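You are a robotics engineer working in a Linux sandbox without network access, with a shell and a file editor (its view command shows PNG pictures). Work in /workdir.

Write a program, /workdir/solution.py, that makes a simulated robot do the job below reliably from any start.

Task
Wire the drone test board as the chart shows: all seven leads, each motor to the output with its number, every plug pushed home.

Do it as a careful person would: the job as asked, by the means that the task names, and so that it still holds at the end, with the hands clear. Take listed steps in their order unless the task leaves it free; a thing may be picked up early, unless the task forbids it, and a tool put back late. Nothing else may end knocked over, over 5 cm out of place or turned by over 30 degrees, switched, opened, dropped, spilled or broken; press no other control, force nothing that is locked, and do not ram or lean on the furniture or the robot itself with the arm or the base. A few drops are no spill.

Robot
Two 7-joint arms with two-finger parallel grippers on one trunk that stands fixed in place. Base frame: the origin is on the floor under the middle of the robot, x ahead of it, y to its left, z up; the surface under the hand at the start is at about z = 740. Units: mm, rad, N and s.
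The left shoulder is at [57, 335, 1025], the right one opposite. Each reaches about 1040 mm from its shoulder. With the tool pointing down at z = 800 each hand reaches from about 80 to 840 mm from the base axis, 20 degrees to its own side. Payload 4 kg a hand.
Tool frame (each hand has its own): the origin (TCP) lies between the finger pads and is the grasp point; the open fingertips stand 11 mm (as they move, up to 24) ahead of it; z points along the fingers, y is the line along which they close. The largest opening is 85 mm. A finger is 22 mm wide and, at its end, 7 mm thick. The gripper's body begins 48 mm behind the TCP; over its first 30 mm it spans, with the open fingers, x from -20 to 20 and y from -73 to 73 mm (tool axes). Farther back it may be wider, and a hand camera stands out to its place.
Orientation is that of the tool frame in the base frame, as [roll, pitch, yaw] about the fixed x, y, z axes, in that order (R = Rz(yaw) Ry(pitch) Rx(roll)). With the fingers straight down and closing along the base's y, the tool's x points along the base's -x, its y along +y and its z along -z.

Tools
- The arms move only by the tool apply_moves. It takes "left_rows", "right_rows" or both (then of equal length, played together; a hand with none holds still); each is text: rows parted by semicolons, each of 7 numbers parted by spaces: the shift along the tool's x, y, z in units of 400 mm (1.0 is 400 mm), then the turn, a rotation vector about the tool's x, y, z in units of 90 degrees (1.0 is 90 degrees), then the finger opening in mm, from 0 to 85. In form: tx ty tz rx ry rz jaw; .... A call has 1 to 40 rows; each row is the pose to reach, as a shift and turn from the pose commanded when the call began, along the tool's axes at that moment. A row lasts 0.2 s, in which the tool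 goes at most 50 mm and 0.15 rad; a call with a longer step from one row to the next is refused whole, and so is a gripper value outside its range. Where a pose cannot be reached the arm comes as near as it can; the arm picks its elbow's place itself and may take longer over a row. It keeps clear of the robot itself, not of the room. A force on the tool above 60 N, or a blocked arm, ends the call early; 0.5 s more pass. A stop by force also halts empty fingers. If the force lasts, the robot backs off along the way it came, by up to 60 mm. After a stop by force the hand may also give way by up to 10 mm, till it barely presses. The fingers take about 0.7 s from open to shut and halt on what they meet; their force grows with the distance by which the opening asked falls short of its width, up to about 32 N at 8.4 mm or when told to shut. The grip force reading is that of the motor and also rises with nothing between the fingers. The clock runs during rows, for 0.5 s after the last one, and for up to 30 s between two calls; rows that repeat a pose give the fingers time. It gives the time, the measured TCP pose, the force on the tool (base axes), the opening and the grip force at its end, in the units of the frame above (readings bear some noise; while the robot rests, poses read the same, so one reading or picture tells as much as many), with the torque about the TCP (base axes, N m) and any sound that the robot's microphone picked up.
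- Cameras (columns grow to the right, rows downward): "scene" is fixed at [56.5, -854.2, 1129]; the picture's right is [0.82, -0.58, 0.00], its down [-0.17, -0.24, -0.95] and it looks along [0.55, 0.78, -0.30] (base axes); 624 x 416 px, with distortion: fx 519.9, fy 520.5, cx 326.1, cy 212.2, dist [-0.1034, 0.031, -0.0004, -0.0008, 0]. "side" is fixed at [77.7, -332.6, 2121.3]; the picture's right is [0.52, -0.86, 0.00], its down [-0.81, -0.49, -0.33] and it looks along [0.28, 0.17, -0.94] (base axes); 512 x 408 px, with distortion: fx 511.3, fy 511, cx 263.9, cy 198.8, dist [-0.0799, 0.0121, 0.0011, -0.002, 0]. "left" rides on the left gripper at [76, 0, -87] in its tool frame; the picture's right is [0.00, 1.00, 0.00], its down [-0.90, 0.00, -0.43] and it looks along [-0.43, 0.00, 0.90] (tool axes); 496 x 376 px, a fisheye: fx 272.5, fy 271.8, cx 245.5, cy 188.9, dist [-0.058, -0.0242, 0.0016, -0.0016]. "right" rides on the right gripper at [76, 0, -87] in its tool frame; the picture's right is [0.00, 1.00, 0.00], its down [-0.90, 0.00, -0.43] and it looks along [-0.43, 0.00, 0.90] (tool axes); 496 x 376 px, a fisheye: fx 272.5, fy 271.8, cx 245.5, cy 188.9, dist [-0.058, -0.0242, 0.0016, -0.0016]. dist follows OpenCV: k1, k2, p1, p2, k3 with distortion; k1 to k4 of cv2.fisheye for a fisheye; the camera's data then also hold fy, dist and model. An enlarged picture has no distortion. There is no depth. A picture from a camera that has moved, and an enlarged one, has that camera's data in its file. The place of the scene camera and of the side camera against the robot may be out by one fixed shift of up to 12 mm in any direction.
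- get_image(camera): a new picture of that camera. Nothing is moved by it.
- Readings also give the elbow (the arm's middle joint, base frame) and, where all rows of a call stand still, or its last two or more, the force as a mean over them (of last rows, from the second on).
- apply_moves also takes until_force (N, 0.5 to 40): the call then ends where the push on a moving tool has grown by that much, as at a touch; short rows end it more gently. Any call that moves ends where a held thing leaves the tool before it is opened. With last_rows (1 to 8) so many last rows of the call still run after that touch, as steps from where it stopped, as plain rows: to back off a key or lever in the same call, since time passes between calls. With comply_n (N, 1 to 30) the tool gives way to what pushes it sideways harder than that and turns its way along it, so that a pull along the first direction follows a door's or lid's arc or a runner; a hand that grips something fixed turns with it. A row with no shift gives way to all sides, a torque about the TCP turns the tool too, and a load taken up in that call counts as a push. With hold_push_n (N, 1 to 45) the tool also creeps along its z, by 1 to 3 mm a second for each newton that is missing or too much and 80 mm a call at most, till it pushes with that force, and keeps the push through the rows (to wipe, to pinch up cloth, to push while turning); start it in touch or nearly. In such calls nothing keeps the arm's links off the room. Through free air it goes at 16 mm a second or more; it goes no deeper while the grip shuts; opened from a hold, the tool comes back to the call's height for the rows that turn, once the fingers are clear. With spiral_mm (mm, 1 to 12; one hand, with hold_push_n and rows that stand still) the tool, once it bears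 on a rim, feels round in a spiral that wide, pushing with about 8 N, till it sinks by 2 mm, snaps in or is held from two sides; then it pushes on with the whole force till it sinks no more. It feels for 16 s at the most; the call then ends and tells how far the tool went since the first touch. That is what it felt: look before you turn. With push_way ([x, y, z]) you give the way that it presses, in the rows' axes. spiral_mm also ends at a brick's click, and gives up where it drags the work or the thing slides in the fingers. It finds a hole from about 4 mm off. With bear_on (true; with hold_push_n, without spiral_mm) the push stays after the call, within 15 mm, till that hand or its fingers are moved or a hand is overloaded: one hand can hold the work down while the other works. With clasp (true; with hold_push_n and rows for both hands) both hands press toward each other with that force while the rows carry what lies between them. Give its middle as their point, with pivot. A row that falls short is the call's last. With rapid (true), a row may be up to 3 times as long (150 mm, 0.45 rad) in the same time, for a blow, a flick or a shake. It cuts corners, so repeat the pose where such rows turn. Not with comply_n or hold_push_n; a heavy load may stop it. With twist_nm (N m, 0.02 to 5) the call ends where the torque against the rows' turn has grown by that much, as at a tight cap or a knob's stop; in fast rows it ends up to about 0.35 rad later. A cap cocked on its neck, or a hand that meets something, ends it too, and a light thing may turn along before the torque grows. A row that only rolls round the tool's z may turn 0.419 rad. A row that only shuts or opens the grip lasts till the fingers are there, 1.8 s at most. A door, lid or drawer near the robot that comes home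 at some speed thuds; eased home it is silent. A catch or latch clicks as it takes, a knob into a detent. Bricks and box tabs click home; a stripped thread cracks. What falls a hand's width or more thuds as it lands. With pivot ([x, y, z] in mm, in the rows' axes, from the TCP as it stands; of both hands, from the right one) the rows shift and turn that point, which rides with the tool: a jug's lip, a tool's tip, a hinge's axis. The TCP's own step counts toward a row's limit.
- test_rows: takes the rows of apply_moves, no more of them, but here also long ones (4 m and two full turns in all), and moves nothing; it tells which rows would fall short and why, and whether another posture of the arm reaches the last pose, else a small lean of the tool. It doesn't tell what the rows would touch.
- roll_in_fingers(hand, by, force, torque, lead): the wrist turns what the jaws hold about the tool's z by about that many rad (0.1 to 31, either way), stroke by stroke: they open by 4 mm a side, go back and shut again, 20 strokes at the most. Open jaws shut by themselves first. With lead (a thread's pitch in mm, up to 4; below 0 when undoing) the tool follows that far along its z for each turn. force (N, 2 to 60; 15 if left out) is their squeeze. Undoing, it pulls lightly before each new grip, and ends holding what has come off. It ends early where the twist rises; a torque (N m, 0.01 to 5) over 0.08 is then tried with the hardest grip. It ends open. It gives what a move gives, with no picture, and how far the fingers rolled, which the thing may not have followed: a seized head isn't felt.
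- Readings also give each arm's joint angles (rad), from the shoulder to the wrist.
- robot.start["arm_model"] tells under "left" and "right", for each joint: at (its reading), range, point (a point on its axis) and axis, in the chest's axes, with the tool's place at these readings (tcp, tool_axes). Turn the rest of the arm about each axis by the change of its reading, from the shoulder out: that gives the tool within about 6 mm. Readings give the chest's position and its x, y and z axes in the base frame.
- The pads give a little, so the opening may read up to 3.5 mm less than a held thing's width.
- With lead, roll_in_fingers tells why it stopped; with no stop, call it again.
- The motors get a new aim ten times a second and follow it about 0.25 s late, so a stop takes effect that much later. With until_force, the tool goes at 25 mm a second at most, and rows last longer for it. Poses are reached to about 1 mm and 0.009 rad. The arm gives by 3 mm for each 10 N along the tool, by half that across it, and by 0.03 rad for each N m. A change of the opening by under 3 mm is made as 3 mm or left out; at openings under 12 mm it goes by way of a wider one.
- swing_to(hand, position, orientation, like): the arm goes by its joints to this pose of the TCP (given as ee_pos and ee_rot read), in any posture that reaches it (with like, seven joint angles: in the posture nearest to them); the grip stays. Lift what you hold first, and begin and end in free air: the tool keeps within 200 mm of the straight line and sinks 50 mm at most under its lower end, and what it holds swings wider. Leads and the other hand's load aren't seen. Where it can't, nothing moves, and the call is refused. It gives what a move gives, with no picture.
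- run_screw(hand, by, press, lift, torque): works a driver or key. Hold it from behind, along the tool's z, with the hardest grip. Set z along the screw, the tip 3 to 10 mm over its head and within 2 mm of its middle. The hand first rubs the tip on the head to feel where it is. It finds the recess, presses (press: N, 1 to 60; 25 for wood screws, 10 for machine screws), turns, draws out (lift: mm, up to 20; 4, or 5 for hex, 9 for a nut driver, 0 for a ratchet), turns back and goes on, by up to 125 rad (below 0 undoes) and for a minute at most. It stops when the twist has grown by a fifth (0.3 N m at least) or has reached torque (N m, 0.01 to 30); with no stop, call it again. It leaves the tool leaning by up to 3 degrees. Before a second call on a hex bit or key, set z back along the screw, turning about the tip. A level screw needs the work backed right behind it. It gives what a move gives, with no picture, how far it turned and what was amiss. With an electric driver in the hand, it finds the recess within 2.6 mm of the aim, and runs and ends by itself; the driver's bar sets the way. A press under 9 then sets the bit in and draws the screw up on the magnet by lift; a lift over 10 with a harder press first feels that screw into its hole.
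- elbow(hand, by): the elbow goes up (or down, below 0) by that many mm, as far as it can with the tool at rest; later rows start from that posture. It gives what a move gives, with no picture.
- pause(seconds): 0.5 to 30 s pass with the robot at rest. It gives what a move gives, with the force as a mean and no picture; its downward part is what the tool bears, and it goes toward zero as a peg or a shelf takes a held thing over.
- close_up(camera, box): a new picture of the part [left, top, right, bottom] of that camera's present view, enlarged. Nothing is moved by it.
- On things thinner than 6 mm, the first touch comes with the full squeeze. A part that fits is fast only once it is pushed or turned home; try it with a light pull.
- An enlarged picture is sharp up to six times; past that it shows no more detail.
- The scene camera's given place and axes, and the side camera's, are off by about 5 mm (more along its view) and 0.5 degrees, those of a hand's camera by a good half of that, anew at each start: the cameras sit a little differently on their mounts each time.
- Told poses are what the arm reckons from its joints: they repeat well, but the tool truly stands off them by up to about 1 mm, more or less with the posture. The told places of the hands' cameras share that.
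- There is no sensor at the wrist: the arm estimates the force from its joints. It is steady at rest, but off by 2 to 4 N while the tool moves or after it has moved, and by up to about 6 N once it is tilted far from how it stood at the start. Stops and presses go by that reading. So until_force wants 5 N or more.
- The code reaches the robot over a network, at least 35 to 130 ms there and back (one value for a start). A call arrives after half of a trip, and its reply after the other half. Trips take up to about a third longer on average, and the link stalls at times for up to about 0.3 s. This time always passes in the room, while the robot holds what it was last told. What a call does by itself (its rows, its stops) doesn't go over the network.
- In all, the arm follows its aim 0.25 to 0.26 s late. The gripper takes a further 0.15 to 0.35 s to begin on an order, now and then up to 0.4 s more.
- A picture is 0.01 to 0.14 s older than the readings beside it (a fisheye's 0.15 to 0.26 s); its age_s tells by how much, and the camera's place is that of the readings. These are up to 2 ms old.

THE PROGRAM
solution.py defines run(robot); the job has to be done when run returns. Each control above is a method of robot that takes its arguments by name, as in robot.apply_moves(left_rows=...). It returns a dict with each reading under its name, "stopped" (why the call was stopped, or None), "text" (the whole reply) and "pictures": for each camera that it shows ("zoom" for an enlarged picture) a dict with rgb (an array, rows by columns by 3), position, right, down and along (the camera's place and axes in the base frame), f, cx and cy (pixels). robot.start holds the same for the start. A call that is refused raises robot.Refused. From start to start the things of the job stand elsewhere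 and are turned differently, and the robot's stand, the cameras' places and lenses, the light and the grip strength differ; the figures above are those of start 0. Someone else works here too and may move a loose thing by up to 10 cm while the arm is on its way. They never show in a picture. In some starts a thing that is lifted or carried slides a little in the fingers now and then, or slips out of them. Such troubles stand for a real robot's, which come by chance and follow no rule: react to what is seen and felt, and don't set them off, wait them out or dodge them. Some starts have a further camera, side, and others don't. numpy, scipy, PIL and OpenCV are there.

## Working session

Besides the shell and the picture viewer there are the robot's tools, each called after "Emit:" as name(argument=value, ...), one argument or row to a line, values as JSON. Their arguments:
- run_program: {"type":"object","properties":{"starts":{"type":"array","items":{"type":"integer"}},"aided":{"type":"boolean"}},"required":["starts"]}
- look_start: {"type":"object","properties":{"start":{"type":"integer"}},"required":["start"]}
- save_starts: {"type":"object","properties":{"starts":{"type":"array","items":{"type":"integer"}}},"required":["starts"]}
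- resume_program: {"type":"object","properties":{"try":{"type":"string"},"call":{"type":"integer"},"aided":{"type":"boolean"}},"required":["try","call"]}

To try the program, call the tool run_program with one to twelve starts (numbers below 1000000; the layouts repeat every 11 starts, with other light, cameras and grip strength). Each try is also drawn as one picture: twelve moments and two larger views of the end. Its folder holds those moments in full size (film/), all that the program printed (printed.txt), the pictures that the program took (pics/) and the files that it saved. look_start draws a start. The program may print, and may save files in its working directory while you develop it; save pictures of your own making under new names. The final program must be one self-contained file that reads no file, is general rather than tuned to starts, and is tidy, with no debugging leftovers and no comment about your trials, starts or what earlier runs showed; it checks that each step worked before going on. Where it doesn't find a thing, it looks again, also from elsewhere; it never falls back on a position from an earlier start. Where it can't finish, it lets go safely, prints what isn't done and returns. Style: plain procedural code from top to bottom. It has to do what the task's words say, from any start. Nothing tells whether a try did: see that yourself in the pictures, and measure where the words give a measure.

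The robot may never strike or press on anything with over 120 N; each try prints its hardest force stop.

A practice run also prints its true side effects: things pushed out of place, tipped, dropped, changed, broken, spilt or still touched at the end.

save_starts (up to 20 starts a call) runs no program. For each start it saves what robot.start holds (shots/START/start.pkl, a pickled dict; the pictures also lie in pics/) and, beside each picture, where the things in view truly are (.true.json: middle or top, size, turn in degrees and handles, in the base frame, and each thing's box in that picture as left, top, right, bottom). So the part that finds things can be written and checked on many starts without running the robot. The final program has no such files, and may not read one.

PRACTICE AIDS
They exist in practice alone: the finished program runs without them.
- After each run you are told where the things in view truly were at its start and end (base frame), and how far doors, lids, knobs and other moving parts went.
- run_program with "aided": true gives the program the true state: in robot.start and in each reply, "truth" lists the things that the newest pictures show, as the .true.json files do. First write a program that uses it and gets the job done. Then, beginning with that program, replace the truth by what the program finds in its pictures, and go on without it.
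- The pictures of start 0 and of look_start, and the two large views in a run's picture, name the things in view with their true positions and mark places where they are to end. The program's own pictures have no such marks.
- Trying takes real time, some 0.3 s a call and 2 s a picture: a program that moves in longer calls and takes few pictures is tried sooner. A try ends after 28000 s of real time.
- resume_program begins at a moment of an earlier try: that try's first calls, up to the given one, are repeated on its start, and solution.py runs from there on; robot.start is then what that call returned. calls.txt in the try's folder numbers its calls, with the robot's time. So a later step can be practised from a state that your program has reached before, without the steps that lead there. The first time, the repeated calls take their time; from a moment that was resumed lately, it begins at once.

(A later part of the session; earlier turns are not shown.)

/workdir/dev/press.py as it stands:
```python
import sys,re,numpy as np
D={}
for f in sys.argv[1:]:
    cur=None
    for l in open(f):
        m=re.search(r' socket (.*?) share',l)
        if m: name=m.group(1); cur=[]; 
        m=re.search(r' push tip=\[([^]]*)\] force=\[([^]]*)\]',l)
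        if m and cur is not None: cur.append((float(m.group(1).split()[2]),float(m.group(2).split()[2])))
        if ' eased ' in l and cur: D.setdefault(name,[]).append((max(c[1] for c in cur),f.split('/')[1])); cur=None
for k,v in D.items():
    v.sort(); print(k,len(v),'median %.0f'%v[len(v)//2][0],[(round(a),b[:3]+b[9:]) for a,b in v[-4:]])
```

Emit:
run_program(
  starts=[137,138,139,140,141,142,143,144,145,146,147,148],
)

```text
start 137: the program ran to its end; ended at 1059 s after 641 calls; force stops 0; side effects: none; picture: runs/039_start137/film.png
truly, at the start (base frame, mm): red power lead middle [575.0, 180.0, 743.0]; yellow power plug middle [431.0, 174.0, 745.0], turned -88.0 degrees; yellow power plug middle [718.0, 186.0, 745.0], turned -88.0 degrees; red power lead middle [630.0, -283.0, 743.0]; yellow power plug middle [488.0, -307.0, 745.0], turned -80.0 degrees; yellow power plug middle [772.0, -258.0, 745.0], turned -80.0 degrees; red power lead middle [647.0, 275.0, 743.0]; yellow power plug middle [503.0, 270.0, 745.0], turned -88.0 degrees; yellow power plug middle [791.0, 281.0, 745.0], turned -88.0 degrees; red power lead middle [678.0, -371.0, 743.0]; yellow power plug middle [534.0, -376.0, 745.0], turned -88.0 degrees; yellow power plug middle [822.0, -366.0, 745.0], turned -88.0 degrees; black barrel lead middle [552.0, 289.0, 743.0]; black barrel plug middle [408.0, 280.0, 745.0], turned -86.0 degrees; black barrel plug middle [695.0, 299.0, 745.0], turned -86.0 degrees; blue network lead middle [690.0, -422.0, 744.0]
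truly, at the end (base frame, mm): red power lead middle [674.0, 47.0, 864.0]; yellow power plug middle [659.0, 78.0, 789.0], turned 90.0 degrees; yellow power plug middle [659.0, 6.0, 789.0], turned 90.0 degrees; red power lead middle [559.0, 38.0, 845.0]; yellow power plug middle [615.0, 6.0, 789.0], turned 90.0 degrees; yellow power plug middle [551.0, 78.0, 789.0], turned 90.0 degrees; red power lead middle [589.0, -139.0, 858.0]; yellow power plug middle [615.0, -106.0, 789.0], turned 90.0 degrees; yellow power plug middle [551.0, -178.0, 789.0], turned 90.0 degrees; red power lead middle [669.0, -144.0, 867.0]; yellow power plug middle [659.0, -178.0, 789.0], turned 90.0 degrees; yellow power plug middle [659.0, -106.0, 789.0], turned 90.0 degrees; black barrel lead middle [604.0, -52.0, 866.0]; black barrel plug middle [553.0, -50.0, 789.0], turned 89.0 degrees; black barrel plug middle [637.0, -50.0, 789.0], turned 90.0 degrees; blue network lead middle [581.0, 34.0, 865.0]
All seven leads are plugged in.

start 138: the program ran to its end; ended at 1124 s after 657 calls; force stops 0; side effects: none; picture: runs/039_start138/film.png
truly, at the start (base frame, mm): red power lead middle [645.0, 238.0, 743.0]; yellow power plug middle [505.0, 204.0, 745.0], turned -73.0 degrees; yellow power plug middle [788.0, 257.0, 745.0], turned -86.0 degrees; red power lead middle [557.0, -303.0, 743.0]; yellow power plug middle [413.0, -304.0, 745.0], turned -90.0 degrees; yellow power plug middle [701.0, -302.0, 745.0], turned -90.0 degrees; red power lead middle [576.0, 240.0, 746.0]; yellow power plug middle [433.0, 253.0, 745.0], turned -90.0 degrees; yellow power plug middle [715.0, 205.0, 746.0], turned -109.0 degrees; red power lead middle [675.0,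 -354.0, 743.0]; yellow power plug middle [531.0, -340.0, 745.0], turned -95.0 degrees; yellow power plug middle [818.0, -367.0, 745.0], turned -95.0 degrees; black barrel lead middle [657.0, 305.0, 743.0]; black barrel plug middle [517.0, 273.0, 745.0], turned -77.0 degrees; black barrel plug middle [797.0, 338.0, 745.0], turned -77.0 degrees; blue network lead middle [680.0, -420.0, 744.0]
truly, at the end (base frame, mm): red power lead middle [587.0, -142.0, 854.0]; yellow power plug middle [615.0, -106.0, 789.0], turned 90.0 degrees; yellow power plug middle [551.0, -178.0, 789.0], turned 90.0 degrees; red power lead middle [664.0, 43.0, 867.0]; yellow power plug middle [659.0, 6.0, 789.0], turned 90.0 degrees; yellow power plug middle [659.0, 78.0, 789.0], turned 90.0 degrees; red power lead middle [671.0, -143.0, 865.0]; yellow power plug middle [659.0, -106.0, 789.0], turned 90.0 degrees; yellow power plug middle [659.0, -178.0, 789.0], turned 90.0 degrees; red power lead middle [562.0, 39.0, 846.0]; yellow power plug middle [615.0, 6.0, 789.0], turned 90.0 degrees; yellow power plug middle [551.0, 78.0, 789.0], turned 90.0 degrees; black barrel lead middle [602.0, -53.0, 866.0]; black barrel plug middle [552.0, -50.0, 789.0], turned 89.0 degrees; black barrel plug middle [637.0, -50.0, 789.0], turned 90.0 degrees; blue network lead middle [582.0, 33.0, 865.0]
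OUT 4 to MOTOR 4: stopped in row 7 (left hand): the held thing left the tool
LAN to SCANNER: stopped in row 6 (right hand): the held thing left the tool
All seven leads are plugged in.

start 139: the program ran to its end; ended at 1065 s after 628 calls; force stops 0; side effects: none; picture: runs/039_start139/film.png
truly, at the start (base frame, mm): red power lead middle [632.0, 177.0, 743.0]; yellow power plug middle [488.0, 174.0, 745.0], turned -84.0 degrees; yellow power plug middle [775.0, 163.0, 745.0], turned -98.0 degrees; red power lead middle [659.0, -321.0, 743.0]; yellow power plug middle [521.0, -281.0, 745.0], turned -103.0 degrees; yellow power plug middle [798.0, -360.0, 745.0], turned -102.0 degrees; red power lead middle [597.0, 213.0, 743.0]; yellow power plug middle [453.0, 215.0, 745.0], turned -91.0 degrees; yellow power plug middle [741.0, 210.0, 745.0], turned -91.0 degrees; red power lead middle [646.0, -339.0, 746.0]; yellow power plug middle [510.0, -383.0, 745.0], turned -78.0 degrees; yellow power plug middle [770.0, -268.0, 746.0], turned -53.0 degrees; black barrel lead middle [666.0, 318.0, 743.0]; black barrel plug middle [526.0, 287.0, 745.0], turned -75.0 degrees; black barrel plug middle [807.0, 348.0, 745.0], turned -78.0 degrees; blue network lead middle [629.0, -439.0, 744.0]
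truly, at the end (base frame, mm): red power lead middle [592.0, 40.0, 864.0]; yellow power plug middle [550.0, 78.0, 789.0], turned 90.0 degrees; yellow power plug middle [615.0, 6.0, 789.0], turned 90.0 degrees; red power lead middle [665.0, 43.0, 867.0]; yellow power plug middle [659.0, 6.0, 789.0], turned 90.0 degrees; yellow power plug middle [659.0, 78.0, 789.0], turned 90.0 degrees; red power lead middle [668.0, -143.0, 866.0]; yellow power plug middle [659.0, -106.0, 789.0], turned 90.0 degrees; yellow power plug middle [659.0, -178.0, 789.0], turned 90.0 degrees; red power lead middle [588.0, -138.0, 865.0]; yellow power plug middle [551.0, -178.0, 789.0], turned 90.0 degrees; yellow power plug middle [615.0, -106.0, 789.0], turned 90.0 degrees; black barrel lead middle [604.0, -52.0, 867.0]; black barrel plug middle [553.0, -50.0, 789.0], turned 90.0 degrees; black barrel plug middle [637.0, -50.0, 789.0], turned 91.0 degrees; blue network lead middle [579.0, 38.0, 865.0]
All seven leads are plugged in.

start 140: the program ran to its end; ended at 1018 s after 630 calls; force stops 0; side effects: none; picture: runs/039_start140/film.png
truly, at the start (base frame, mm): red power lead middle [668.0, 195.0, 745.0]; yellow power plug middle [525.0, 203.0, 746.0], turned -99.0 degrees; yellow power plug middle [812.0, 198.0, 745.0], turned -89.0 degrees; red power lead middle [593.0, -276.0, 744.0]; yellow power plug middle [451.0, -254.0, 745.0], turned -99.0 degrees; yellow power plug middle [736.0, -294.0, 748.0], turned -97.0 degrees; red power lead middle [593.0, 201.0, 743.0]; yellow power plug middle [457.0, 156.0, 745.0], turned -78.0 degrees; yellow power plug middle [727.0, 255.0, 745.0], turned -70.0 degrees; red power lead middle [671.0, -299.0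, 743.0]; yellow power plug middle [528.0, -290.0, 745.0], turned -88.0 degrees; yellow power plug middle [812.0, -329.0, 745.0], turned -105.0 degrees; black barrel lead middle [650.0, 347.0, 743.0]; black barrel plug middle [511.0, 383.0, 745.0], turned -106.0 degrees; black barrel plug middle [788.0, 305.0, 745.0], turned -111.0 degrees; blue network lead middle [636.0, -388.0, 744.0]
truly, at the end (base frame, mm): red power lead middle [589.0, 38.0, 865.0]; yellow power plug middle [615.0, 6.0, 789.0], turned 90.0 degrees; yellow power plug middle [551.0, 78.0, 789.0], turned 90.0 degrees; red power lead middle [587.0, -137.0, 865.0]; yellow power plug middle [551.0, -178.0, 789.0], turned 90.0 degrees; yellow power plug middle [615.0, -106.0, 789.0], turned 90.0 degrees; red power lead middle [672.0, 43.0, 865.0]; yellow power plug middle [659.0, 78.0, 789.0], turned 90.0 degrees; yellow power plug middle [659.0, 6.0, 789.0], turned 90.0 degrees; red power lead middle [669.0, -143.0, 867.0]; yellow power plug middle [659.0, -178.0, 789.0], turned 90.0 degrees; yellow power plug middle [659.0, -106.0, 789.0], turned 90.0 degrees; black barrel lead middle [604.0, -53.0, 866.0]; black barrel plug middle [553.0, -50.0, 789.0], turned 90.0 degrees; black barrel plug middle [637.0, -50.0, 789.0], turned 90.0 degrees; blue network lead middle [579.0, 37.0, 865.0]
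All seven leads are plugged in.

start 141: the program ran to its end; ended at 1098 s after 643 calls; force stops 0; side effects: none; picture: runs/039_start141/film.png
truly, at the start (base frame, mm): red power lead middle [564.0, 193.0, 743.0]; yellow power plug middle [420.0, 203.0, 745.0], turned -94.0 degrees; yellow power plug middle [708.0, 183.0, 745.0], turned -94.0 degrees; red power lead middle [643.0, -325.0, 743.0]; yellow power plug middle [500.0, -309.0, 745.0], turned -97.0 degrees; yellow power plug middle [787.0, -342.0, 745.0], turned -96.0 degrees; red power lead middle [634.0, 213.0, 743.0]; yellow power plug middle [490.0, 218.0, 745.0], turned -92.0 degrees; yellow power plug middle [778.0, 208.0, 745.0], turned -92.0 degrees; red power lead middle [580.0, -350.0, 743.0]; yellow power plug middle [436.0, -348.0, 745.0], turned -91.0 degrees; yellow power plug middle [724.0, -353.0, 745.0], turned -91.0 degrees; black barrel lead middle [697.0, 292.0, 743.0]; black barrel plug middle [553.0, 293.0, 745.0], turned -90.0 degrees; black barrel plug middle [840.0, 291.0, 745.0], turned -90.0 degrees; blue network lead middle [647.0, -426.0, 744.0]
truly, at the end (base frame, mm): red power lead middle [675.0, 47.0, 863.0]; yellow power plug middle [659.0, 78.0, 789.0], turned 90.0 degrees; yellow power plug middle [659.0, 6.0, 789.0], turned 90.0 degrees; red power lead middle [563.0, 43.0, 848.0]; yellow power plug middle [615.0, 6.0, 789.0], turned 90.0 degrees; yellow power plug middle [551.0, 79.0, 790.0], turned 90.0 degrees; red power lead middle [589.0, -138.0, 853.0]; yellow power plug middle [615.0, -106.0, 789.0], turned 90.0 degrees; yellow power plug middle [551.0, -178.0, 789.0], turned 90.0 degrees; red power lead middle [668.0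, -143.0, 867.0]; yellow power plug middle [659.0, -178.0, 789.0], turned 90.0 degrees; yellow power plug middle [659.0, -106.0, 789.0], turned 90.0 degrees; black barrel lead middle [603.0, -52.0, 866.0]; black barrel plug middle [553.0, -50.0, 789.0], turned 90.0 degrees; black barrel plug middle [637.0, -50.0, 789.0], turned 91.0 degrees; blue network lead middle [583.0, 34.0, 865.0]
OUT 1 to MOTOR 1: stopped in row 3 (right hand): the held thing left the tool
All seven leads are plugged in.

start 142: the program ran to its end; ended at 1053 s after 658 calls; force stops 0; side effects: none; picture: runs/039_start142/film.png
truly, at the start (base frame, mm): red power lead middle [558.0, 186.0, 743.0]; yellow power plug middle [415.0, 165.0, 745.0], turned -82.0 degrees; yellow power plug middle [701.0, 206.0, 745.0], turned -82.0 degrees; red power lead middle [571.0, -273.0, 743.0]; yellow power plug middle [428.0, -263.0, 745.0], turned -94.0 degrees; yellow power plug middle [715.0, -284.0, 745.0], turned -94.0 degrees; red power lead middle [625.0, 241.0, 743.0]; yellow power plug middle [481.0, 246.0, 745.0], turned -92.0 degrees; yellow power plug middle [769.0, 235.0, 745.0], turned -92.0 degrees; red power lead middle [630.0, -328.0, 745.0]; yellow power plug middle [493.0, -371.0, 745.0], turned -71.0 degrees; yellow power plug middle [770.0, -293.0, 745.0], turned -78.0 degrees; black barrel lead middle [582.0, 291.0, 743.0]; black barrel plug middle [438.0, 289.0, 745.0], turned -89.0 degrees; black barrel plug middle [726.0, 293.0, 745.0], turned -89.0 degrees; blue network lead middle [629.0, -333.0, 744.0]
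truly, at the end (base frame, mm): red power lead middle [673.0, 47.0, 864.0]; yellow power plug middle [659.0, 78.0, 789.0], turned 90.0 degrees; yellow power plug middle [659.0, 6.0, 789.0], turned 90.0 degrees; red power lead middle [587.0, -137.0, 865.0]; yellow power plug middle [551.0, -178.0, 789.0], turned 90.0 degrees; yellow power plug middle [615.0, -106.0, 789.0], turned 90.0 degrees; red power lead middle [667.0, -145.0, 866.0]; yellow power plug middle [659.0, -106.0, 789.0], turned 90.0 degrees; yellow power plug middle [659.0, -178.0, 789.0], turned 90.0 degrees; red power lead middle [561.0, 40.0, 846.0]; yellow power plug middle [615.0, 6.0, 789.0], turned 90.0 degrees; yellow power plug middle [551.0, 78.0, 789.0], turned 90.0 degrees; black barrel lead middle [604.0, -52.0, 866.0]; black barrel plug middle [553.0, -50.0, 789.0], turned 90.0 degrees; black barrel plug middle [637.0, -50.0, 789.0], turned 90.0 degrees; blue network lead middle [585.0, 32.0, 865.0]
OUT 4 to MOTOR 4: stopped in row 5 (right hand): the held thing left the tool
LAN to SCANNER: stopped in row 10 (left hand): the held thing left the tool
All seven leads are plugged in.

start 143: the program ran to its end; ended at 1210 s after 685 calls; force stops 0; side effects: none; picture: runs/039_start143/film.png
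truly, at the start (base frame, mm): red power lead middle [605.0, 208.0, 745.0]; yellow power plug middle [461.0, 210.0, 745.0], turned -92.0 degrees; yellow power plug middle [749.0, 209.0, 746.0], turned -89.0 degrees; red power lead middle [558.0, -275.0, 743.0]; yellow power plug middle [414.0, -281.0, 745.0], turned -88.0 degrees; yellow power plug middle [701.0, -270.0, 745.0], turned -88.0 degrees; red power lead middle [666.0, 208.0, 743.0]; yellow power plug middle [533.0, 262.0, 745.0], turned -111.0 degrees; yellow power plug middle [799.0, 153.0, 745.0], turned -112.0 degrees; red power lead middle [583.0, -324.0, 743.0]; yellow power plug middle [439.0, -327.0, 745.0], turned -89.0 degrees; yellow power plug middle [727.0, -322.0, 745.0], turned -89.0 degrees; black barrel lead middle [611.0, 283.0, 743.0]; black barrel plug middle [468.0, 290.0, 745.0], turned -93.0 degrees; black barrel plug middle [755.0, 277.0, 745.0], turned -93.0 degrees; blue network lead middle [624.0, -417.0, 744.0]
truly, at the end (base frame, mm): red power lead middle [690.0, -135.0, 847.0]; yellow power plug middle [659.0, -106.0, 789.0], turned 90.0 degrees; yellow power plug middle [659.0, -178.0, 789.0], turned 90.0 degrees; red power lead middle [588.0, -137.0, 865.0]; yellow power plug middle [551.0, -178.0, 789.0], turned 90.0 degrees; yellow power plug middle [615.0, -106.0, 789.0], turned 90.0 degrees; red power lead middle [589.0, 39.0, 865.0]; yellow power plug middle [551.0, 78.0, 789.0], turned 90.0 degrees; yellow power plug middle [615.0, 6.0, 789.0], turned 90.0 degrees; red power lead middle [662.0, 46.0, 867.0]; yellow power plug middle [659.0, 6.0, 789.0], turned 90.0 degrees; yellow power plug middle [659.0, 78.0, 789.0], turned 90.0 degrees; black barrel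 lead middle [603.0, -53.0, 866.0]; black barrel plug middle [553.0, -50.0, 789.0], turned 91.0 degrees; black barrel plug middle [637.0, -50.0, 789.0], turned 90.0 degrees; blue network lead middle [581.0, 34.0, 865.0]
OUT 1 to MOTOR 1: stopped in row 11 (left hand): the held thing left the tool
USB to CAMERA: stopped in row 6 (right hand): the held thing left the tool
All seven leads are plugged in.

start 144: the program ran to its end; ended at 1535 s after 922 calls; force stops 0; side effects: none; picture: runs/039_start144/film.png
truly, at the start (base frame, mm): red power lead middle [600.0, 168.0, 743.0]; yellow power plug middle [457.0, 182.0, 745.0], turned -96.0 degrees; yellow power plug middle [744.0, 153.0, 745.0], turned -96.0 degrees; red power lead middle [692.0, -321.0, 746.0]; yellow power plug middle [549.0, -302.0, 746.0], turned -98.0 degrees; yellow power plug middle [835.0, -332.0, 745.0], turned -92.0 degrees; red power lead middle [602.0, 245.0, 743.0]; yellow power plug middle [458.0, 253.0, 745.0], turned -93.0 degrees; yellow power plug middle [746.0, 238.0, 745.0], turned -93.0 degrees; red power lead middle [658.0, -321.0, 743.0]; yellow power plug middle [521.0, -364.0, 745.0], turned -78.0 degrees; yellow power plug middle [791.0, -265.0, 745.0], turned -67.0 degrees; black barrel lead middle [679.0, 307.0, 743.0]; black barrel plug middle [535.0, 317.0, 745.0], turned -94.0 degrees; black barrel plug middle [822.0, 298.0, 745.0], turned -94.0 degrees; blue network lead middle [587.0, -395.0, 744.0]
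truly, at the end (base frame, mm): red power lead middle [592.0, 40.0, 864.0]; yellow power plug middle [551.0, 78.0, 789.0], turned 90.0 degrees; yellow power plug middle [615.0, 6.0, 789.0], turned 90.0 degrees; red power lead middle [589.0, -141.0, 865.0]; yellow power plug middle [551.0, -178.0, 789.0], turned 90.0 degrees; yellow power plug middle [615.0, -106.0, 789.0], turned 90.0 degrees; red power lead middle [673.0, 45.0, 865.0]; yellow power plug middle [659.0, 78.0, 789.0], turned 90.0 degrees; yellow power plug middle [659.0, 6.0, 789.0], turned 90.0 degrees; red power lead middle [665.0, -139.0, 867.0]; yellow power plug middle [659.0, -178.0, 789.0], turned 90.0 degrees; yellow power plug middle [659.0, -106.0, 789.0], turned 90.0 degrees; black barrel lead middle [580.0, -55.0, 810.0]; black barrel plug middle [637.0, -50.0, 789.0], turned -90.0 degrees; black barrel plug middle [553.0, -50.0, 789.0], turned -90.0 degrees; blue network lead middle [580.0, 38.0, 865.0]
the plug in computer 12 V has come out
hub 12 V to computer 12 V: the fingers missed the hanging plug
hub 12 V to computer 12 V: the hanging plug is not to be made out
hub 12 V to computer 12 V: the hanging plug is not to be made out
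USB to CAMERA: stopped in row 4 (left hand): the held thing left the tool
All seven leads are plugged in.

start 145: the program ran to its end; ended at 1052 s after 622 calls; force stops 0; side effects: none; picture: runs/039_start145/film.png
truly, at the start (base frame, mm): red power lead middle [577.0, 187.0, 743.0]; yellow power plug middle [434.0, 168.0, 745.0], turned -83.0 degrees; yellow power plug middle [720.0, 205.0, 745.0], turned -83.0 degrees; red power lead middle [666.0, -270.0, 743.0]; yellow power plug middle [522.0, -272.0, 745.0], turned -89.0 degrees; yellow power plug middle [810.0, -268.0, 745.0], turned -89.0 degrees; red power lead middle [682.0, 261.0, 743.0]; yellow power plug middle [538.0, 253.0, 745.0], turned -87.0 degrees; yellow power plug middle [826.0, 269.0, 745.0], turned -87.0 degrees; red power lead middle [697.0, -349.0, 743.0]; yellow power plug middle [555.0, -368.0, 745.0], turned -83.0 degrees; yellow power plug middle [840.0, -330.0, 745.0], turned -83.0 degrees; black barrel lead middle [573.0, 342.0, 743.0]; black barrel plug middle [439.0, 392.0, 745.0], turned -108.0 degrees; black barrel plug middle [708.0, 294.0, 745.0], turned -107.0 degrees; blue network lead middle [594.0, -316.0, 744.0]
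truly, at the end (base frame, mm): red power lead middle [590.0, 40.0, 864.0]; yellow power plug middle [550.0, 78.0, 789.0], turned 90.0 degrees; yellow power plug middle [615.0, 6.0, 789.0], turned 90.0 degrees; red power lead middle [670.0, -144.0, 866.0]; yellow power plug middle [659.0, -178.0, 789.0], turned 90.0 degrees; yellow power plug middle [659.0, -106.0, 789.0], turned 90.0 degrees; red power lead middle [671.0, 43.0, 865.0]; yellow power plug middle [659.0, 78.0, 789.0], turned 90.0 degrees; yellow power plug middle [659.0, 6.0, 789.0], turned 90.0 degrees; red power lead middle [585.0, -136.0, 865.0]; yellow power plug middle [551.0, -178.0, 789.0], turned 90.0 degrees; yellow power plug middle [615.0, -106.0, 789.0], turned 90.0 degrees; black barrel lead middle [604.0, -52.0, 866.0]; black barrel plug middle [553.0, -50.0, 789.0], turned 90.0 degrees; black barrel plug middle [637.0, -50.0, 789.0], turned 90.0 degrees; blue network lead middle [581.0, 38.0, 865.0]
All seven leads are plugged in.

start 146: the program ran to its end; ended at 1132 s after 653 calls; force stops 0; side effects: none; picture: runs/039_start146/film.png
truly, at the start (base frame, mm): red power lead middle [655.0, 216.0, 743.0]; yellow power plug middle [516.0, 180.0, 745.0], turned -75.0 degrees; yellow power plug middle [795.0, 253.0, 745.0], turned -75.0 degrees; red power lead middle [578.0, -279.0, 743.0]; yellow power plug middle [435.0, -296.0, 745.0], turned -83.0 degrees; yellow power plug middle [721.0, -261.0, 745.0], turned -83.0 degrees; red power lead middle [665.0, 286.0, 744.0]; yellow power plug middle [525.0, 253.0, 746.0], turned -74.0 degrees; yellow power plug middle [806.0, 315.0, 745.0], turned -78.0 degrees; red power lead middle [548.0, -342.0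, 743.0]; yellow power plug middle [405.0, -356.0, 745.0], turned -84.0 degrees; yellow power plug middle [691.0, -328.0, 745.0], turned -84.0 degrees; black barrel lead middle [569.0, 219.0, 743.0]; black barrel plug middle [425.0, 221.0, 745.0], turned -91.0 degrees; black barrel plug middle [712.0, 214.0, 746.0], turned -95.0 degrees; blue network lead middle [680.0, -396.0, 744.0]
truly, at the end (base frame, mm): red power lead middle [672.0, -140.0, 864.0]; yellow power plug middle [659.0, -106.0, 789.0], turned 90.0 degrees; yellow power plug middle [659.0, -178.0, 789.0], turned 90.0 degrees; red power lead middle [578.0, 42.0, 864.0]; yellow power plug middle [615.0, 6.0, 789.0], turned 90.0 degrees; yellow power plug middle [551.0, 78.0, 789.0], turned 90.0 degrees; red power lead middle [673.0, 43.0, 865.0]; yellow power plug middle [659.0, 78.0, 789.0], turned 90.0 degrees; yellow power plug middle [659.0, 6.0, 789.0], turned 90.0 degrees; red power lead middle [587.0, -138.0, 865.0]; yellow power plug middle [551.0, -178.0, 789.0], turned 90.0 degrees; yellow power plug middle [615.0, -106.0, 789.0], turned 90.0 degrees; black barrel lead middle [604.0, -51.0, 866.0]; black barrel plug middle [553.0, -50.0, 789.0], turned 90.0 degrees; black barrel plug middle [637.0, -50.0, 789.0], turned 91.0 degrees; blue network lead middle [583.0, 34.0, 865.0]
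USB to CAMERA: stopped in row 9 (left hand): the held thing left the tool
All seven leads are plugged in.

start 147: the program ran to its end; ended at 987 s after 621 calls; force stops 0; side effects: none; picture: runs/039_start147/film.png
truly, at the start (base frame, mm): red power lead middle [548.0, 176.0, 743.0]; yellow power plug middle [404.0, 186.0, 745.0], turned -94.0 degrees; yellow power plug middle [691.0, 166.0, 745.0], turned -94.0 degrees; red power lead middle [646.0, -308.0, 743.0]; yellow power plug middle [507.0, -269.0, 745.0], turned -106.0 degrees; yellow power plug middle [784.0, -347.0, 745.0], turned -106.0 degrees; red power lead middle [567.0, 237.0, 743.0]; yellow power plug middle [423.0, 230.0, 745.0], turned -87.0 degrees; yellow power plug middle [711.0, 244.0, 745.0], turned -87.0 degrees; red power lead middle [554.0, -345.0, 743.0]; yellow power plug middle [410.0, -345.0, 745.0], turned -90.0 degrees; yellow power plug middle [698.0, -345.0, 745.0], turned -90.0 degrees; black barrel lead middle [567.0, 288.0, 743.0]; black barrel plug middle [423.0, 285.0, 745.0], turned -89.0 degrees; black barrel plug middle [711.0, 290.0, 745.0], turned -89.0 degrees; blue network lead middle [674.0, -434.0, 744.0]
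truly, at the end (base frame, mm): red power lead middle [588.0, -143.0, 857.0]; yellow power plug middle [615.0, -106.0, 789.0], turned 90.0 degrees; yellow power plug middle [551.0, -178.0, 789.0], turned 90.0 degrees; red power lead middle [580.0, 41.0, 864.0]; yellow power plug middle [615.0, 6.0, 789.0], turned 90.0 degrees; yellow power plug middle [551.0, 78.0, 789.0], turned 90.0 degrees; red power lead middle [674.0, 45.0, 864.0]; yellow power plug middle [659.0, 78.0, 789.0], turned 90.0 degrees; yellow power plug middle [659.0, 6.0, 789.0], turned 90.0 degrees; red power lead middle [669.0, -142.0, 866.0]; yellow power plug middle [659.0, -178.0, 789.0], turned 90.0 degrees; yellow power plug middle [659.0, -106.0, 789.0], turned 90.0 degrees; black barrel lead middle [605.0, -52.0, 866.0]; black barrel plug middle [553.0, -50.0, 789.0], turned 90.0 degrees; black barrel plug middle [637.0, -50.0, 789.0], turned 90.0 degrees; blue network lead middle [583.0, 33.0, 865.0]
All seven leads are plugged in.

start 148: the program ran to its end; ended at 1073 s after 651 calls; force stops 0; side effects: none; picture: runs/039_start148/film.png
truly, at the start (base frame, mm): red power lead middle [575.0, 180.0, 743.0]; yellow power plug middle [431.0, 174.0, 745.0], turned -88.0 degrees; yellow power plug middle [718.0, 186.0, 745.0], turned -88.0 degrees; red power lead middle [630.0, -283.0, 743.0]; yellow power plug middle [488.0, -307.0, 745.0], turned -80.0 degrees; yellow power plug middle [772.0, -258.0, 745.0], turned -80.0 degrees; red power lead middle [647.0, 275.0, 743.0]; yellow power plug middle [503.0, 270.0, 745.0], turned -88.0 degrees; yellow power plug middle [791.0, 281.0, 745.0], turned -88.0 degrees; red power lead middle [678.0, -371.0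, 743.0]; yellow power plug middle [534.0, -376.0, 745.0], turned -88.0 degrees; yellow power plug middle [822.0, -366.0, 745.0], turned -88.0 degrees; black barrel lead middle [552.0, 289.0, 743.0]; black barrel plug middle [408.0, 280.0, 745.0], turned -86.0 degrees; black barrel plug middle [695.0, 299.0, 745.0], turned -86.0 degrees; blue network lead middle [690.0, -422.0, 744.0]
truly, at the end (base frame, mm): red power lead middle [675.0, 46.0, 864.0]; yellow power plug middle [659.0, 78.0, 789.0], turned 90.0 degrees; yellow power plug middle [659.0, 6.0, 789.0], turned 90.0 degrees; red power lead middle [559.0, 38.0, 847.0]; yellow power plug middle [615.0, 6.0, 789.0], turned 90.0 degrees; yellow power plug middle [551.0, 78.0, 789.0], turned 90.0 degrees; red power lead middle [590.0, -139.0, 856.0]; yellow power plug middle [615.0, -106.0, 789.0], turned 90.0 degrees; yellow power plug middle [551.0, -178.0, 789.0], turned 90.0 degrees; red power lead middle [667.0, -140.0, 867.0]; yellow power plug middle [659.0, -178.0, 789.0], turned 90.0 degrees; yellow power plug middle [659.0, -106.0, 789.0], turned 90.0 degrees; black barrel lead middle [604.0, -52.0, 866.0]; black barrel plug middle [553.0, -50.0, 789.0], turned 90.0 degrees; black barrel plug middle [637.0, -50.0, 789.0], turned 90.0 degrees; blue network lead middle [581.0, 33.0, 865.0]
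All seven leads are plugged in.
```

```bash
cd /workdir; cp -r src dev/src_039; grep -n "pop\|thud\|TROUBLE\|seated\|name=computer\|name=hub" runs/039_start144/log.txt | cut -c1-150 | head -50; python3 dev/press.py runs/039_*/log.txt
```

```text
98:t=173.3 c=87 seated OUT 1 
121:t=189.9 c=100 seated MOTOR 1 
195:t=313.1 c=164 seated OUT 3 
218:t=329.7 c=177 seated MOTOR 3 
288:t=434.4 c=240 seated hub 12 V 
309:t=450.9 c=252 seated computer 12 V 
383:     >> heard: pop
385:t=561.0 c=317 seated OUT 4 
406:t=576.1 c=329 seated MOTOR 4 
408:n077 t=579.1 c=331 inspect black at [554.4 -50.  790.8] axis [ 0.02  0.01 -1.  ] yaw 0 name=computer 12 V share=0.12
410:n079 t=579.1 c=333 inspect black at [637.7 -50.6 790.1] axis [ 0.04  0.   -1.  ] yaw 0 name=hub 12 V share=0.67
413:n081 t=583.5 c=336 inspect black at [553.5 -50.5 790.5] axis [-0. -0. -1.] yaw 0 name=computer 12 V share=0.01
415:n083 t=583.5 c=338 inspect black at [636.1 -51.  790.4] axis [ 0.02 -0.   -1.  ] yaw 2 name=hub 12 V share=0.36
418:n085 t=587.8 c=341 inspect black at [554.4 -50.5 790.5] axis [-0.  0. -1.] yaw -0 name=computer 12 V share=0.06
420:n087 t=587.8 c=343 inspect black at [636.3 -50.7 789.9] axis [ 0.04  0.01 -1.  ] yaw 0 name=hub 12 V share=0.82
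427:n091 t=594.6 c=350 inspect black at [554.5 -50.4 790.9] axis [-0.02  0.02 -1.  ] yaw 1 name=computer 12 V share=0.1
429:n093 t=594.6 c=352 inspect black at [637.4 -50.  789.9] axis [ 0.04 -0.   -1.  ] yaw -0 name=hub 12 V share=0.68
434:n097 t=599.2 c=357 inspect black at [554.6 -49.6 790.6] axis [ 0.01  0.02 -1.  ] yaw -0 name=computer 12 V share=0.13
436:n099 t=599.2 c=359 inspect black at [636.  -50.9 790.1] axis [ 0.05  0.01 -1.  ] yaw 0 name=hub 12 V share=0.62
441:n103 t=603.6 c=364 inspect black at [554.  -49.7 790.5] axis [-0.   -0.01 -1.  ] yaw 0 name=computer 12 V share=0.03
443:n105 t=603.6 c=366 inspect black at [636.9 -50.6 790.4] axis [ 0.01 -0.02 -1.  ] yaw -0 name=hub 12 V share=0.48
453:     >> heard: pop
473:t=666.9 c=395 TROUBLE the fingers missed the hanging plug grip={'left': None, 'right': 'good'} stuck=0
489:t=697.2 c=412 TROUBLE the hanging plug is not to be made out grip={'left': None, 'right': 'good'} stuck=1
504:t=734.6 c=428 TROUBLE the hanging plug is not to be made out grip={'left': None, 'right': 'good'} stuck=2
632:t=987.4 c=549 seated hub 12 V 
651:t=1002.7 c=560 seated computer 12 V 
653:n148 t=1005.7 c=562 inspect black at [553.5 -50.3 790.5] axis [-0.03  0.   -1.  ] yaw -0 name=computer 12 V share=0.59
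655:n150 t=1005.7 c=564 inspect black at [636.9 -50.4 790.3] axis [-0.02  0.   -1.  ] yaw -0 name=hub 12 V share=0.59
658:n152 t=1010.1 c=567 inspect black at [553.2 -50.8 790.9] axis [-0.02  0.02 -1.  ] yaw -1 name=computer 12 V share=0.59
660:n154 t=1010.1 c=569 inspect black at [636.9 -51.5 790.6] axis [-0.01 -0.01 -1.  ] yaw 0 name=hub 12 V share=0.67
663:n156 t=1014.4 c=572 inspect black at [553.3 -50.3 790.4] axis [-0.03  0.01 -1.  ] yaw -1 name=computer 12 V share=0.83
665:n158 t=1014.4 c=574 inspect black at [637.2 -50.2 790.4] axis [-0.02 -0.   -1.  ] yaw 1 name=hub 12 V share=0.68
673:n162 t=1022.3 c=582 inspect black at [553.3 -50.3 790.5] axis [-0.01  0.   -1.  ] yaw 0 name=computer 12 V share=0.72
675:n164 t=1022.3 c=584 inspect black at [637.4 -50.2 790. ] axis [ 0.01  0.   -1.  ] yaw 0 name=hub 12 V share=0.57
680:n168 t=1026.9 c=589 inspect black at [554.  -51.3 790. ] axis [-0.02 -0.01 -1.  ] yaw -1 name=computer 12 V share=0.67
682:n170 t=1026.9 c=591 inspect black at [637.8 -51.6 789.8] axis [-0.01  0.02 -1.  ] yaw 0 name=hub 12 V share=0.68
687:n174 t=1031.4 c=596 inspect black at [554.4 -50.3 790.5] axis [-0.03 -0.   -1.  ] yaw -0 name=computer 12 V share=0.75
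689:n176 t=1031.4 c=598 inspect black at [638.2 -50.3 790.3] axis [-0.01 -0.   -1.  ] yaw -0 name=hub 12 V share=0.85
766:t=1143.2 c=666 seated OUT 2 
793:t=1174.2 c=680 seated MOTOR 2 
842:t=1259.4 c=728 TROUBLE stopped in row 4 (left hand): the held thing left the tool; the commanded pose is now the measured one grip={'left': 'good'
891:t=1333.1 c=769 seated USB 
914:t=1367.4 c=782 seated CAMERA 
993:t=1481.8 c=850 seated LAN 
1014:t=1498.8 c=862 seated SCANNER 
1016:n241 t=1501.8 c=864 inspect black at [553.3 -50.  790.5] axis [-0.05  0.01 -1.  ] yaw -1 name=computer 12 V share=0.57
1022:n247 t=1501.8 c=870 inspect black at [637.8 -50.3 790.5] axis [ 0. -0. -1.] yaw 1 name=hub 12 V share=0.62
1025:n249 t=1506.5 c=873 inspect black at [553.3 -49.9 790.5] axis [ 0.    0.05 -1.  ] yaw -1 name=computer 12 V share=0.42
1031:n255 t=1506.5 c=879 inspect black at [637.  -51.1 790.3] axis [-0.01 -0.01 -1.  ] yaw 1 name=hub 12 V share=0.64
OUT 1 12 median 25 [(25, '039146'), (26, '039148'), (26, '039142'), (26, '039143')]
MOTOR 1 12 median 23 [(24, '039142'), (24, '039145'), (24, '039137'), (27, '039147')]
OUT 3 12 median 22 [(23, '039143'), (23, '039144'), (23, '039145'), (24, '039147')]
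MOTOR 3 12 median 23 [(23, '039138'), (23, '039146'), (24, '039140'), (26, '039142')]
hub 12 V 13 median 15 [(15, '039139'), (16, '039142'), (16, '039146'), (16, '039145')]
computer 12 V 13 median 12 [(17, '039137'), (17, '039146'), (17, '039138'), (18, '039148')]
OUT 4 12 median 24 [(25, '039144'), (25, '039139'), (26, '039146'), (27, '039138')]
MOTOR 4 12 median 22 [(22, '039142'), (23, '039139'), (23, '039138'), (24, '039140')]
OUT 2 12 median 22 [(23, '039144'), (24, '039143'), (24, '039140'), (26, '039141')]
MOTOR 2 12 median 21 [(22, '039144'), (22, '039146'), (22, '039148'), (22, '039141')]
USB 12 median 17 [(17, '039142'), (17, '039138'), (18, '039148'), (18, '039147')]
CAMERA 12 median 15 [(15, '039142'), (16, '039137'), (16, '039147'), (16, '039144')]
LAN 16 median 27 [(38, '039137'), (39, '039148'), (40, '039137'), (40, '039148')]
SCANNER 12 median 13 [(15, '039140'), (15, '039139'), (15, '039146'), (15, '039141')]
```

```bash
cd /workdir; cat > dev/lan.py <<'E'
import sys,re,numpy as np
name=sys.argv[1]
for f in sys.argv[2:]:
    cur=None; H=[]
    for l in open(f):
        m=re.search(r'^n(\d+).* held (.*?) at .*share=(\S+).*grip=\[([^]]*)\]',l)
        if m: g=np.array(m.group(4).split(),float); held=(m.group(1),m.group(3),g); H.append((m.group(2),g[4]))
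        m=re.search(r' socket (.*?) share=(\S+)',l)
        if m: cur=[] if m.group(1)==name else None; sp=''
        if cur is None: continue
        if ' spiral ' in l: sp='S'
        m=re.search(r' push tip=\[([^]]*)\] force=\[([^]]*)\]',l)
        if m: cur.append(np.array(m.group(1).split()+m.group(2).split(),float))
        if ' eased ' in l and cur:
            k=max(cur,key=lambda c:c[5]); print(f[5:8]+f[14:17].strip('/lo'),held[0],'x%.1f y%.1f z%.1f piv %.1f'%(*held[2][:3],held[2][4]),sp,'| F',k[3:].round().astype(int),'tip',k[:2].round(1),'z',' '.join('%.1f'%c[2] for c in cur)); cur=None
E
python3 dev/lan.py LAN runs/029_*/log.txt runs/036_*11[1-9]/log.txt runs/03[789]_*/log.txt
```

```text
0290 131 x0.0 y-0.6 z1.0 piv -0.2  | F [-2 -3 14] tip [-0.7 -0.5] z -4.7 -7.3 -8.6 -13.1
02910 148 x0.1 y-0.8 z-0.1 piv -0.1  | F [-3 -3 15] tip [-1.  -0.4] z -3.9 -6.9 -8.1 -12.7
0292 130 x0.4 y0.6 z1.1 piv -0.1  | F [-3 -1 12] tip [0.3 0.5] z -4.8 -7.6 -8.8 -13.6
0294 138 x0.1 y0.5 z1.4 piv -0.0  | F [ 0 -3 18] tip [0.6 0.1] z -5.0 -8.3 -9.7 -10.6 -14.6
0295 144 x0.4 y-0.6 z1.8 piv -0.1  | F [-3 -1 14] tip [-1.1  0.2] z -6.0 -7.5 -8.5 -13.0
0296 131 x0.3 y0.3 z-0.8 piv -0.0  | F [-2 -1 12] tip [ 1.  -0.2] z -4.4 -7.2 -8.3 -13.0
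0298 146 x0.3 y0.5 z2.8 piv -0.1  | F [-3 -2 18] tip [1.4 0.3] z -5.1 -8.0 -9.3 -10.5 -14.2
0299 130 x0.2 y0.4 z0.1 piv 0.0  | F [-4 -3 17] tip [ 0.3 -0.4] z -5.6 -6.9 -8.0 -12.9
036111 135 x0.3 y0.3 z2.3 piv 0.1  | F [-1 -1 11] tip [0.2 0.8] z -5.0 -8.0 -9.1 -13.0
036112 130 x0.3 y1.3 z1.0 piv -0.1  | F [-3  0 19] tip [1.4 0.3] z -5.1 -8.3 -9.3 -10.8 -14.7
036113 135 x0.5 y0.6 z3.0 piv 0.2  | F [-1 -2 13] tip [ 1.2 -0. ] z -4.7 -7.9 -9.0 -13.4
036114 140 x-0.3 y0.0 z-0.2 piv -0.1  | F [-3 -2 15] tip [-0.1 -0.1] z -5.9 -7.2 -8.7 -13.1
036115 130 x-0.1 y0.1 z-0.5 piv 0.0  | F [-1 -1 13] tip [0.1 0.1] z -4.0 -6.9 -7.8 -12.5
036116 216 x0.4 y0.6 z0.8 piv -0.1  | F [-4 -3 18] tip [-0.3 -0.1] z -4.7 -7.8 -9.0 -10.3 -14.1
036117 131 x0.4 y0.9 z0.3 piv -0.1  | F [-2  0 13] tip [0.8 0.5] z -4.6 -7.8 -8.9 -13.5
036118 130 x0.0 y-0.5 z-0.7 piv -0.2 S | F [-3 -2 13] tip [-1.4  0.2] z -1.0 -7.1 -7.8 -11.9
036119 171 x-0.6 y-0.5 z-0.4 piv -0.1  | F [-3 -1 14] tip [-0.3  0. ] z -3.7 -6.7 -7.9 -12.6
037121 139 x2.2 y-0.3 z0.2 piv -5.1  | F [-6 -5 40] tip [0.5 0.2] z -3.8 -6.6 -6.7 -6.9 -7.2 -7.4 -8.3
037121 141 x1.9 y-0.3 z0.2 piv -6.1  | F [-7 -4 44] tip [0.3 0.4] z -3.2 -4.0 -6.0 -6.2 -6.3 -6.5 -6.7
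037121 143 x1.9 y-0.2 z0.0 piv -6.6  | F [-2 -2 14] tip [0.9 0.2] z -4.3 -7.2 -8.4 -13.2
037122 130 x-0.1 y-0.1 z0.6 piv -2.0  | F [-4 -4 20] tip [0.3 0. ] z -4.4 -7.1 -7.9 -8.8 -13.5
037123 142 x1.1 y1.3 z-0.4 piv -4.3  | F [-5 -3 36] tip [0.4 0.3] z -3.6 -6.7 -7.0 -7.5 -8.1 -8.7 -9.1 -15.2
037124 147 x0.4 y0.3 z0.8 piv -1.3  | F [-4 -2 18] tip [1.  0.3] z -5.0 -7.4 -8.4 -9.3 -13.7
037125 147 x1.0 y0.9 z1.1 piv -0.6  | F [-5 -3 35] tip [1.1 0.4] z -4.6 -7.4 -7.5 -8.2 -9.4 -10.0 -10.6 -18.4
037126 130 x-0.1 y1.0 z2.8 piv -3.1  | F [-2 -2 25] tip [0.4 0.1] z -4.9 -7.2 -8.4 -9.2 -11.9 -13.7
038127 148 x0.1 y0.2 z0.2 piv -3.5  | F [-2 -4 32] tip [0.3 0.2] z -4.4 -6.7 -7.5 -8.7 -9.6 -11.7 -14.1
038128 143 x1.6 y-0.0 z-0.5 piv -5.0  | F [-4 -4 40] tip [1.3 0.1] z -4.2 -6.6 -6.8 -7.2 -8.3 -9.0 -9.4
038128 145 x1.5 y0.1 z-0.5 piv -5.6  | F [-5 -4 37] tip [0.1 0.4] z -3.8 -4.8 -6.7 -6.9 -7.2 -7.3 -7.4 -18.3
038129 149 x-1.3 y0.5 z0.4 piv -9.2  | F [-4 -2 22] tip [0.2 0.2] z -4.3 -7.0 -7.7 -8.5 -10.4 -12.2
038130 149 x0.8 y-0.5 z0.5 piv -2.8  | F [-4 -2 32] tip [ 0.6 -0.4] z -4.5 -6.5 -7.5 -8.5 -9.1 -10.8 -13.7
038131 132 x-0.3 y0.5 z0.6 piv -1.9  | F [-3 -2 22] tip [0.4 0. ] z -5.1 -7.5 -8.4 -9.2 -13.7
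038132 210 x0.0 y0.5 z0.8 piv -4.5  | F [-4 -1 37] tip [-0.2  0.4] z -4.5 -6.7 -7.0 -8.0 -8.8 -9.4 -10.0 -15.0
038133 139 x0.3 y0.9 z1.4 piv -4.5  | F [-4 -2 28] tip [-0.   0.3] z -4.3 -6.8 -7.3 -8.5 -9.3 -13.7
038134 138 x-0.5 y0.3 z0.0 piv -2.1  | F [-2 -3 26] tip [0.5 0.1] z -4.7 -7.0 -8.0 -9.1 -11.6 -13.7
038135 131 x1.2 y0.3 z0.9 piv -0.1  | F [-4 -3 31] tip [1.  0.4] z -4.8 -7.0 -7.8 -8.8 -9.7 -10.8 -13.2
038136 131 x-1.0 y0.6 z0.7 piv -1.9  | F [-4 -4 27] tip [0.7 0. ] z -4.8 -7.1 -8.5 -9.2 -11.8 -13.9
039137 130 x-0.1 y0.8 z-0.8 piv -4.6  | F [-6 -3 40] tip [0.4 0.5] z -4.6 -6.7 -6.8 -7.5 -8.4 -8.8 -9.1
039137 132 x-0.2 y1.1 z-0.7 piv -5.1  | F [-6 -3 38] tip [-0.  0.] z -3.9 -6.4 -6.5 -6.6 -7.2 -7.4
039137 134 x-0.4 y1.0 z-0.7 piv -5.9  | F [-3 -2 15] tip [0.4 0.2] z -5.7 -7.5 -8.7 -13.3
039138 138 x-0.5 y0.8 z2.1 piv -1.7  | F [-3 -2 17] tip [0.5 0. ] z -4.4 -7.4 -8.3 -9.4 -13.6
039139 131 x1.5 y-0.3 z-0.4 piv -4.1  | F [-6 -4 38] tip [0.7 0.4] z -4.0 -6.6 -6.9 -7.1 -8.4 -9.0 -9.3 -16.7
039140 131 x-0.2 y1.0 z0.7 piv -2.3  | F [-1 -2 18] tip [0.2 0.2] z -4.6 -7.3 -8.6 -9.7 -13.8
039141 135 x-0.3 y0.6 z0.8 piv -2.1  | F [-4 -1 24] tip [0.4 0.5] z -4.7 -7.3 -7.9 -9.2 -11.9 -13.7
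039142 138 x0.1 y1.0 z0.2 piv -2.4  | F [-4 -4 27] tip [0.4 0.1] z -4.6 -6.9 -8.3 -9.1 -12.0 -13.4
039143 144 x-0.5 y1.5 z3.1 piv -1.6  | F [-4 -2 20] tip [1.  0.3] z -5.1 -7.8 -8.6 -9.6 -14.1
039144 237 x-0.2 y0.6 z0.4 piv -3.6  | F [-6 -3 31] tip [0.2 0.4] z -4.5 -6.7 -7.3 -8.6 -9.2 -10.3 -14.1
039145 130 x-1.0 y0.7 z0.3 piv -2.2  | F [-3 -2 31] tip [0.1 0.3] z -4.6 -6.2 -7.3 -8.5 -10.4 -11.4 -13.3
039146 137 x-1.0 y0.8 z-0.3 piv -2.0  | F [-3 -2 21] tip [-0.   0.3] z -4.1 -6.7 -7.8 -8.6 -13.4
039147 130 x0.3 y-0.7 z1.1 piv -1.2  | F [-4 -3 18] tip [0.2 0.1] z -4.5 -6.6 -7.9 -8.9 -13.5
039148 131 x-0.2 y0.1 z0.8 piv -4.5  | F [-4 -3 39] tip [-0.1 -0.1] z -3.9 -6.4 -6.5 -7.4 -8.1 -8.3 -8.9
039148 133 x-0.4 y0.4 z1.0 piv -5.2  | F [-4 -3 40] tip [-0.4  0.3] z -3.4 -4.6 -6.4 -6.6 -6.8 -7.0 -7.2
039148 135 x-0.5 y0.2 z0.8 piv -5.8  | F [-3 -3 13] tip [0.2 0.3] z -4.6 -7.3 -8.5 -12.8
```

```bash
cd /workdir; diff <(sed -n '/^def plug_in_hand/,/^def check_held/p' dev/src_036/e_task.py) <(sed -n '/^def plug_in_hand/,/^def check_held/p' src/e_task.py); sed -n '/^def fit_held/,/^def crossing/p' dev/src_036/b_plug.py; cat > dev/piv.py <<'E'
import sys,re,numpy as np
D={}
for f in sys.argv[1:]:
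    prev=''
    for l in open(f):
        m=re.search(r'^n(\d+).* (held|closer) (.*?) at .*share=(\S+)(.*moved=\[([^]]*)\] grip=\[([^]]*)\])?',l)
        if m:
            if m.group(2)=='held': D.setdefault((m.group(3),'first' if prev=='closer' else 'later'),[]).append(np.r_[np.array(m.group(6).split(),float),float(m.group(4))])
            prev=m.group(2)
for k in sorted(D):
    v=np.array(D[k]); print('%-14s %s %3d'%(*k,len(v)),'med',np.median(v,0).round(2),'piv pct',np.percentile(v[:,4],[0,10,25,75,90,100]).round(1))
E
python3 dev/piv.py runs/03[789]_*/log.txt; python3 dev/notes.py 3 0.8 039_137:130,132,134 039_148:131 039_140:131 039_147:130
```

```text
3,5c3,4
<     at = view["told"] @ inverse(rig.seat[hand])
<     rough = search_held(view, rig.kind[hand], at @ rig.held[hand])
<     plug, share = fit_plug([view], rig.kind[hand], rough, rough, [0.15, 0.7, 1, 0.5, 0.15, 0.3], (1, 0.7, 0.5, 0.4), held=True)
---
>     at = tool(rig, hand)
>     plug, share = fit_held(view, rig.kind[hand], at @ rig.held[hand])
9c8,10
<     rig.grip[hand] = "good" if share > 0.25 and -3.5 < slide < 8 else "poor"
---
>     pivot = apart(PLUGGING_GRIP, rig.held[hand])[1]
>     good = on_plug(rig, hand) and share > 0.5 and -4.5 < slide < 8 and pivot < 17
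>     rig.grip[hand] = "good" if good else "poor"
black          first  61 med [ 0.3   0.4  -0.2  -0.2   0.    0.    0.83] piv pct [-0.9 -0.5 -0.2  0.3  0.4  0.5]
black          later 120 med [ 0.    0.    0.    0.   -0.2   0.    0.85] piv pct [-18.4  -0.4  -0.3  -0.1   0.1   4.3]
blue           first  30 med [-0.1  0.6  0.7 -0.2 -0.8  0.   0.8] piv pct [-4.  -2.9 -1.3 -0.5 -0.4 -0.2]
blue           later  64 med [-0.1   0.    0.    0.   -0.6   0.    0.87] piv pct [-7.1 -1.9 -0.8 -0.4  0.   2.5]
blue across    first  32 med [-0.1   0.1   0.2   0.2  -0.3   0.    0.83] piv pct [-2.3 -0.6 -0.5 -0.1  0.1  0.4]
blue across    later  57 med [ 0.    0.    0.2   0.   -0.1   0.    0.83] piv pct [-5.5 -0.4 -0.3  0.1  0.2  0.5]
red            first 235 med [ 0.1   0.4  -0.1  -0.2   0.2   0.    0.88] piv pct [-1.1 -0.5 -0.1  0.4  0.7  1.3]
red            later 448 med [0.1 0.  0.  0.  0.2 0.  0.9] piv pct [-11.2  -0.2   0.    0.4   0.6   5.4]
white          first  30 med [0.2  0.05 0.7  0.05 0.25 0.   0.89] piv pct [-1.3 -0.5 -0.1  0.5  0.7  0.7]
white          later  60 med [ 0.1   0.   -0.1   0.    0.1   0.    0.92] piv pct [-0.5 -0.3 -0.2  0.3  0.4  1.1]
white across   first  30 med [ 0.1   0.55  0.1  -0.1   0.2   0.    0.88] piv pct [-9.2  0.   0.1  0.4  0.7  2.7]
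white across   later  59 med [0.1  0.   0.1  0.   0.2  0.   0.87] piv pct [-4.9 -0.   0.1  0.3  0.6  7.9]
```

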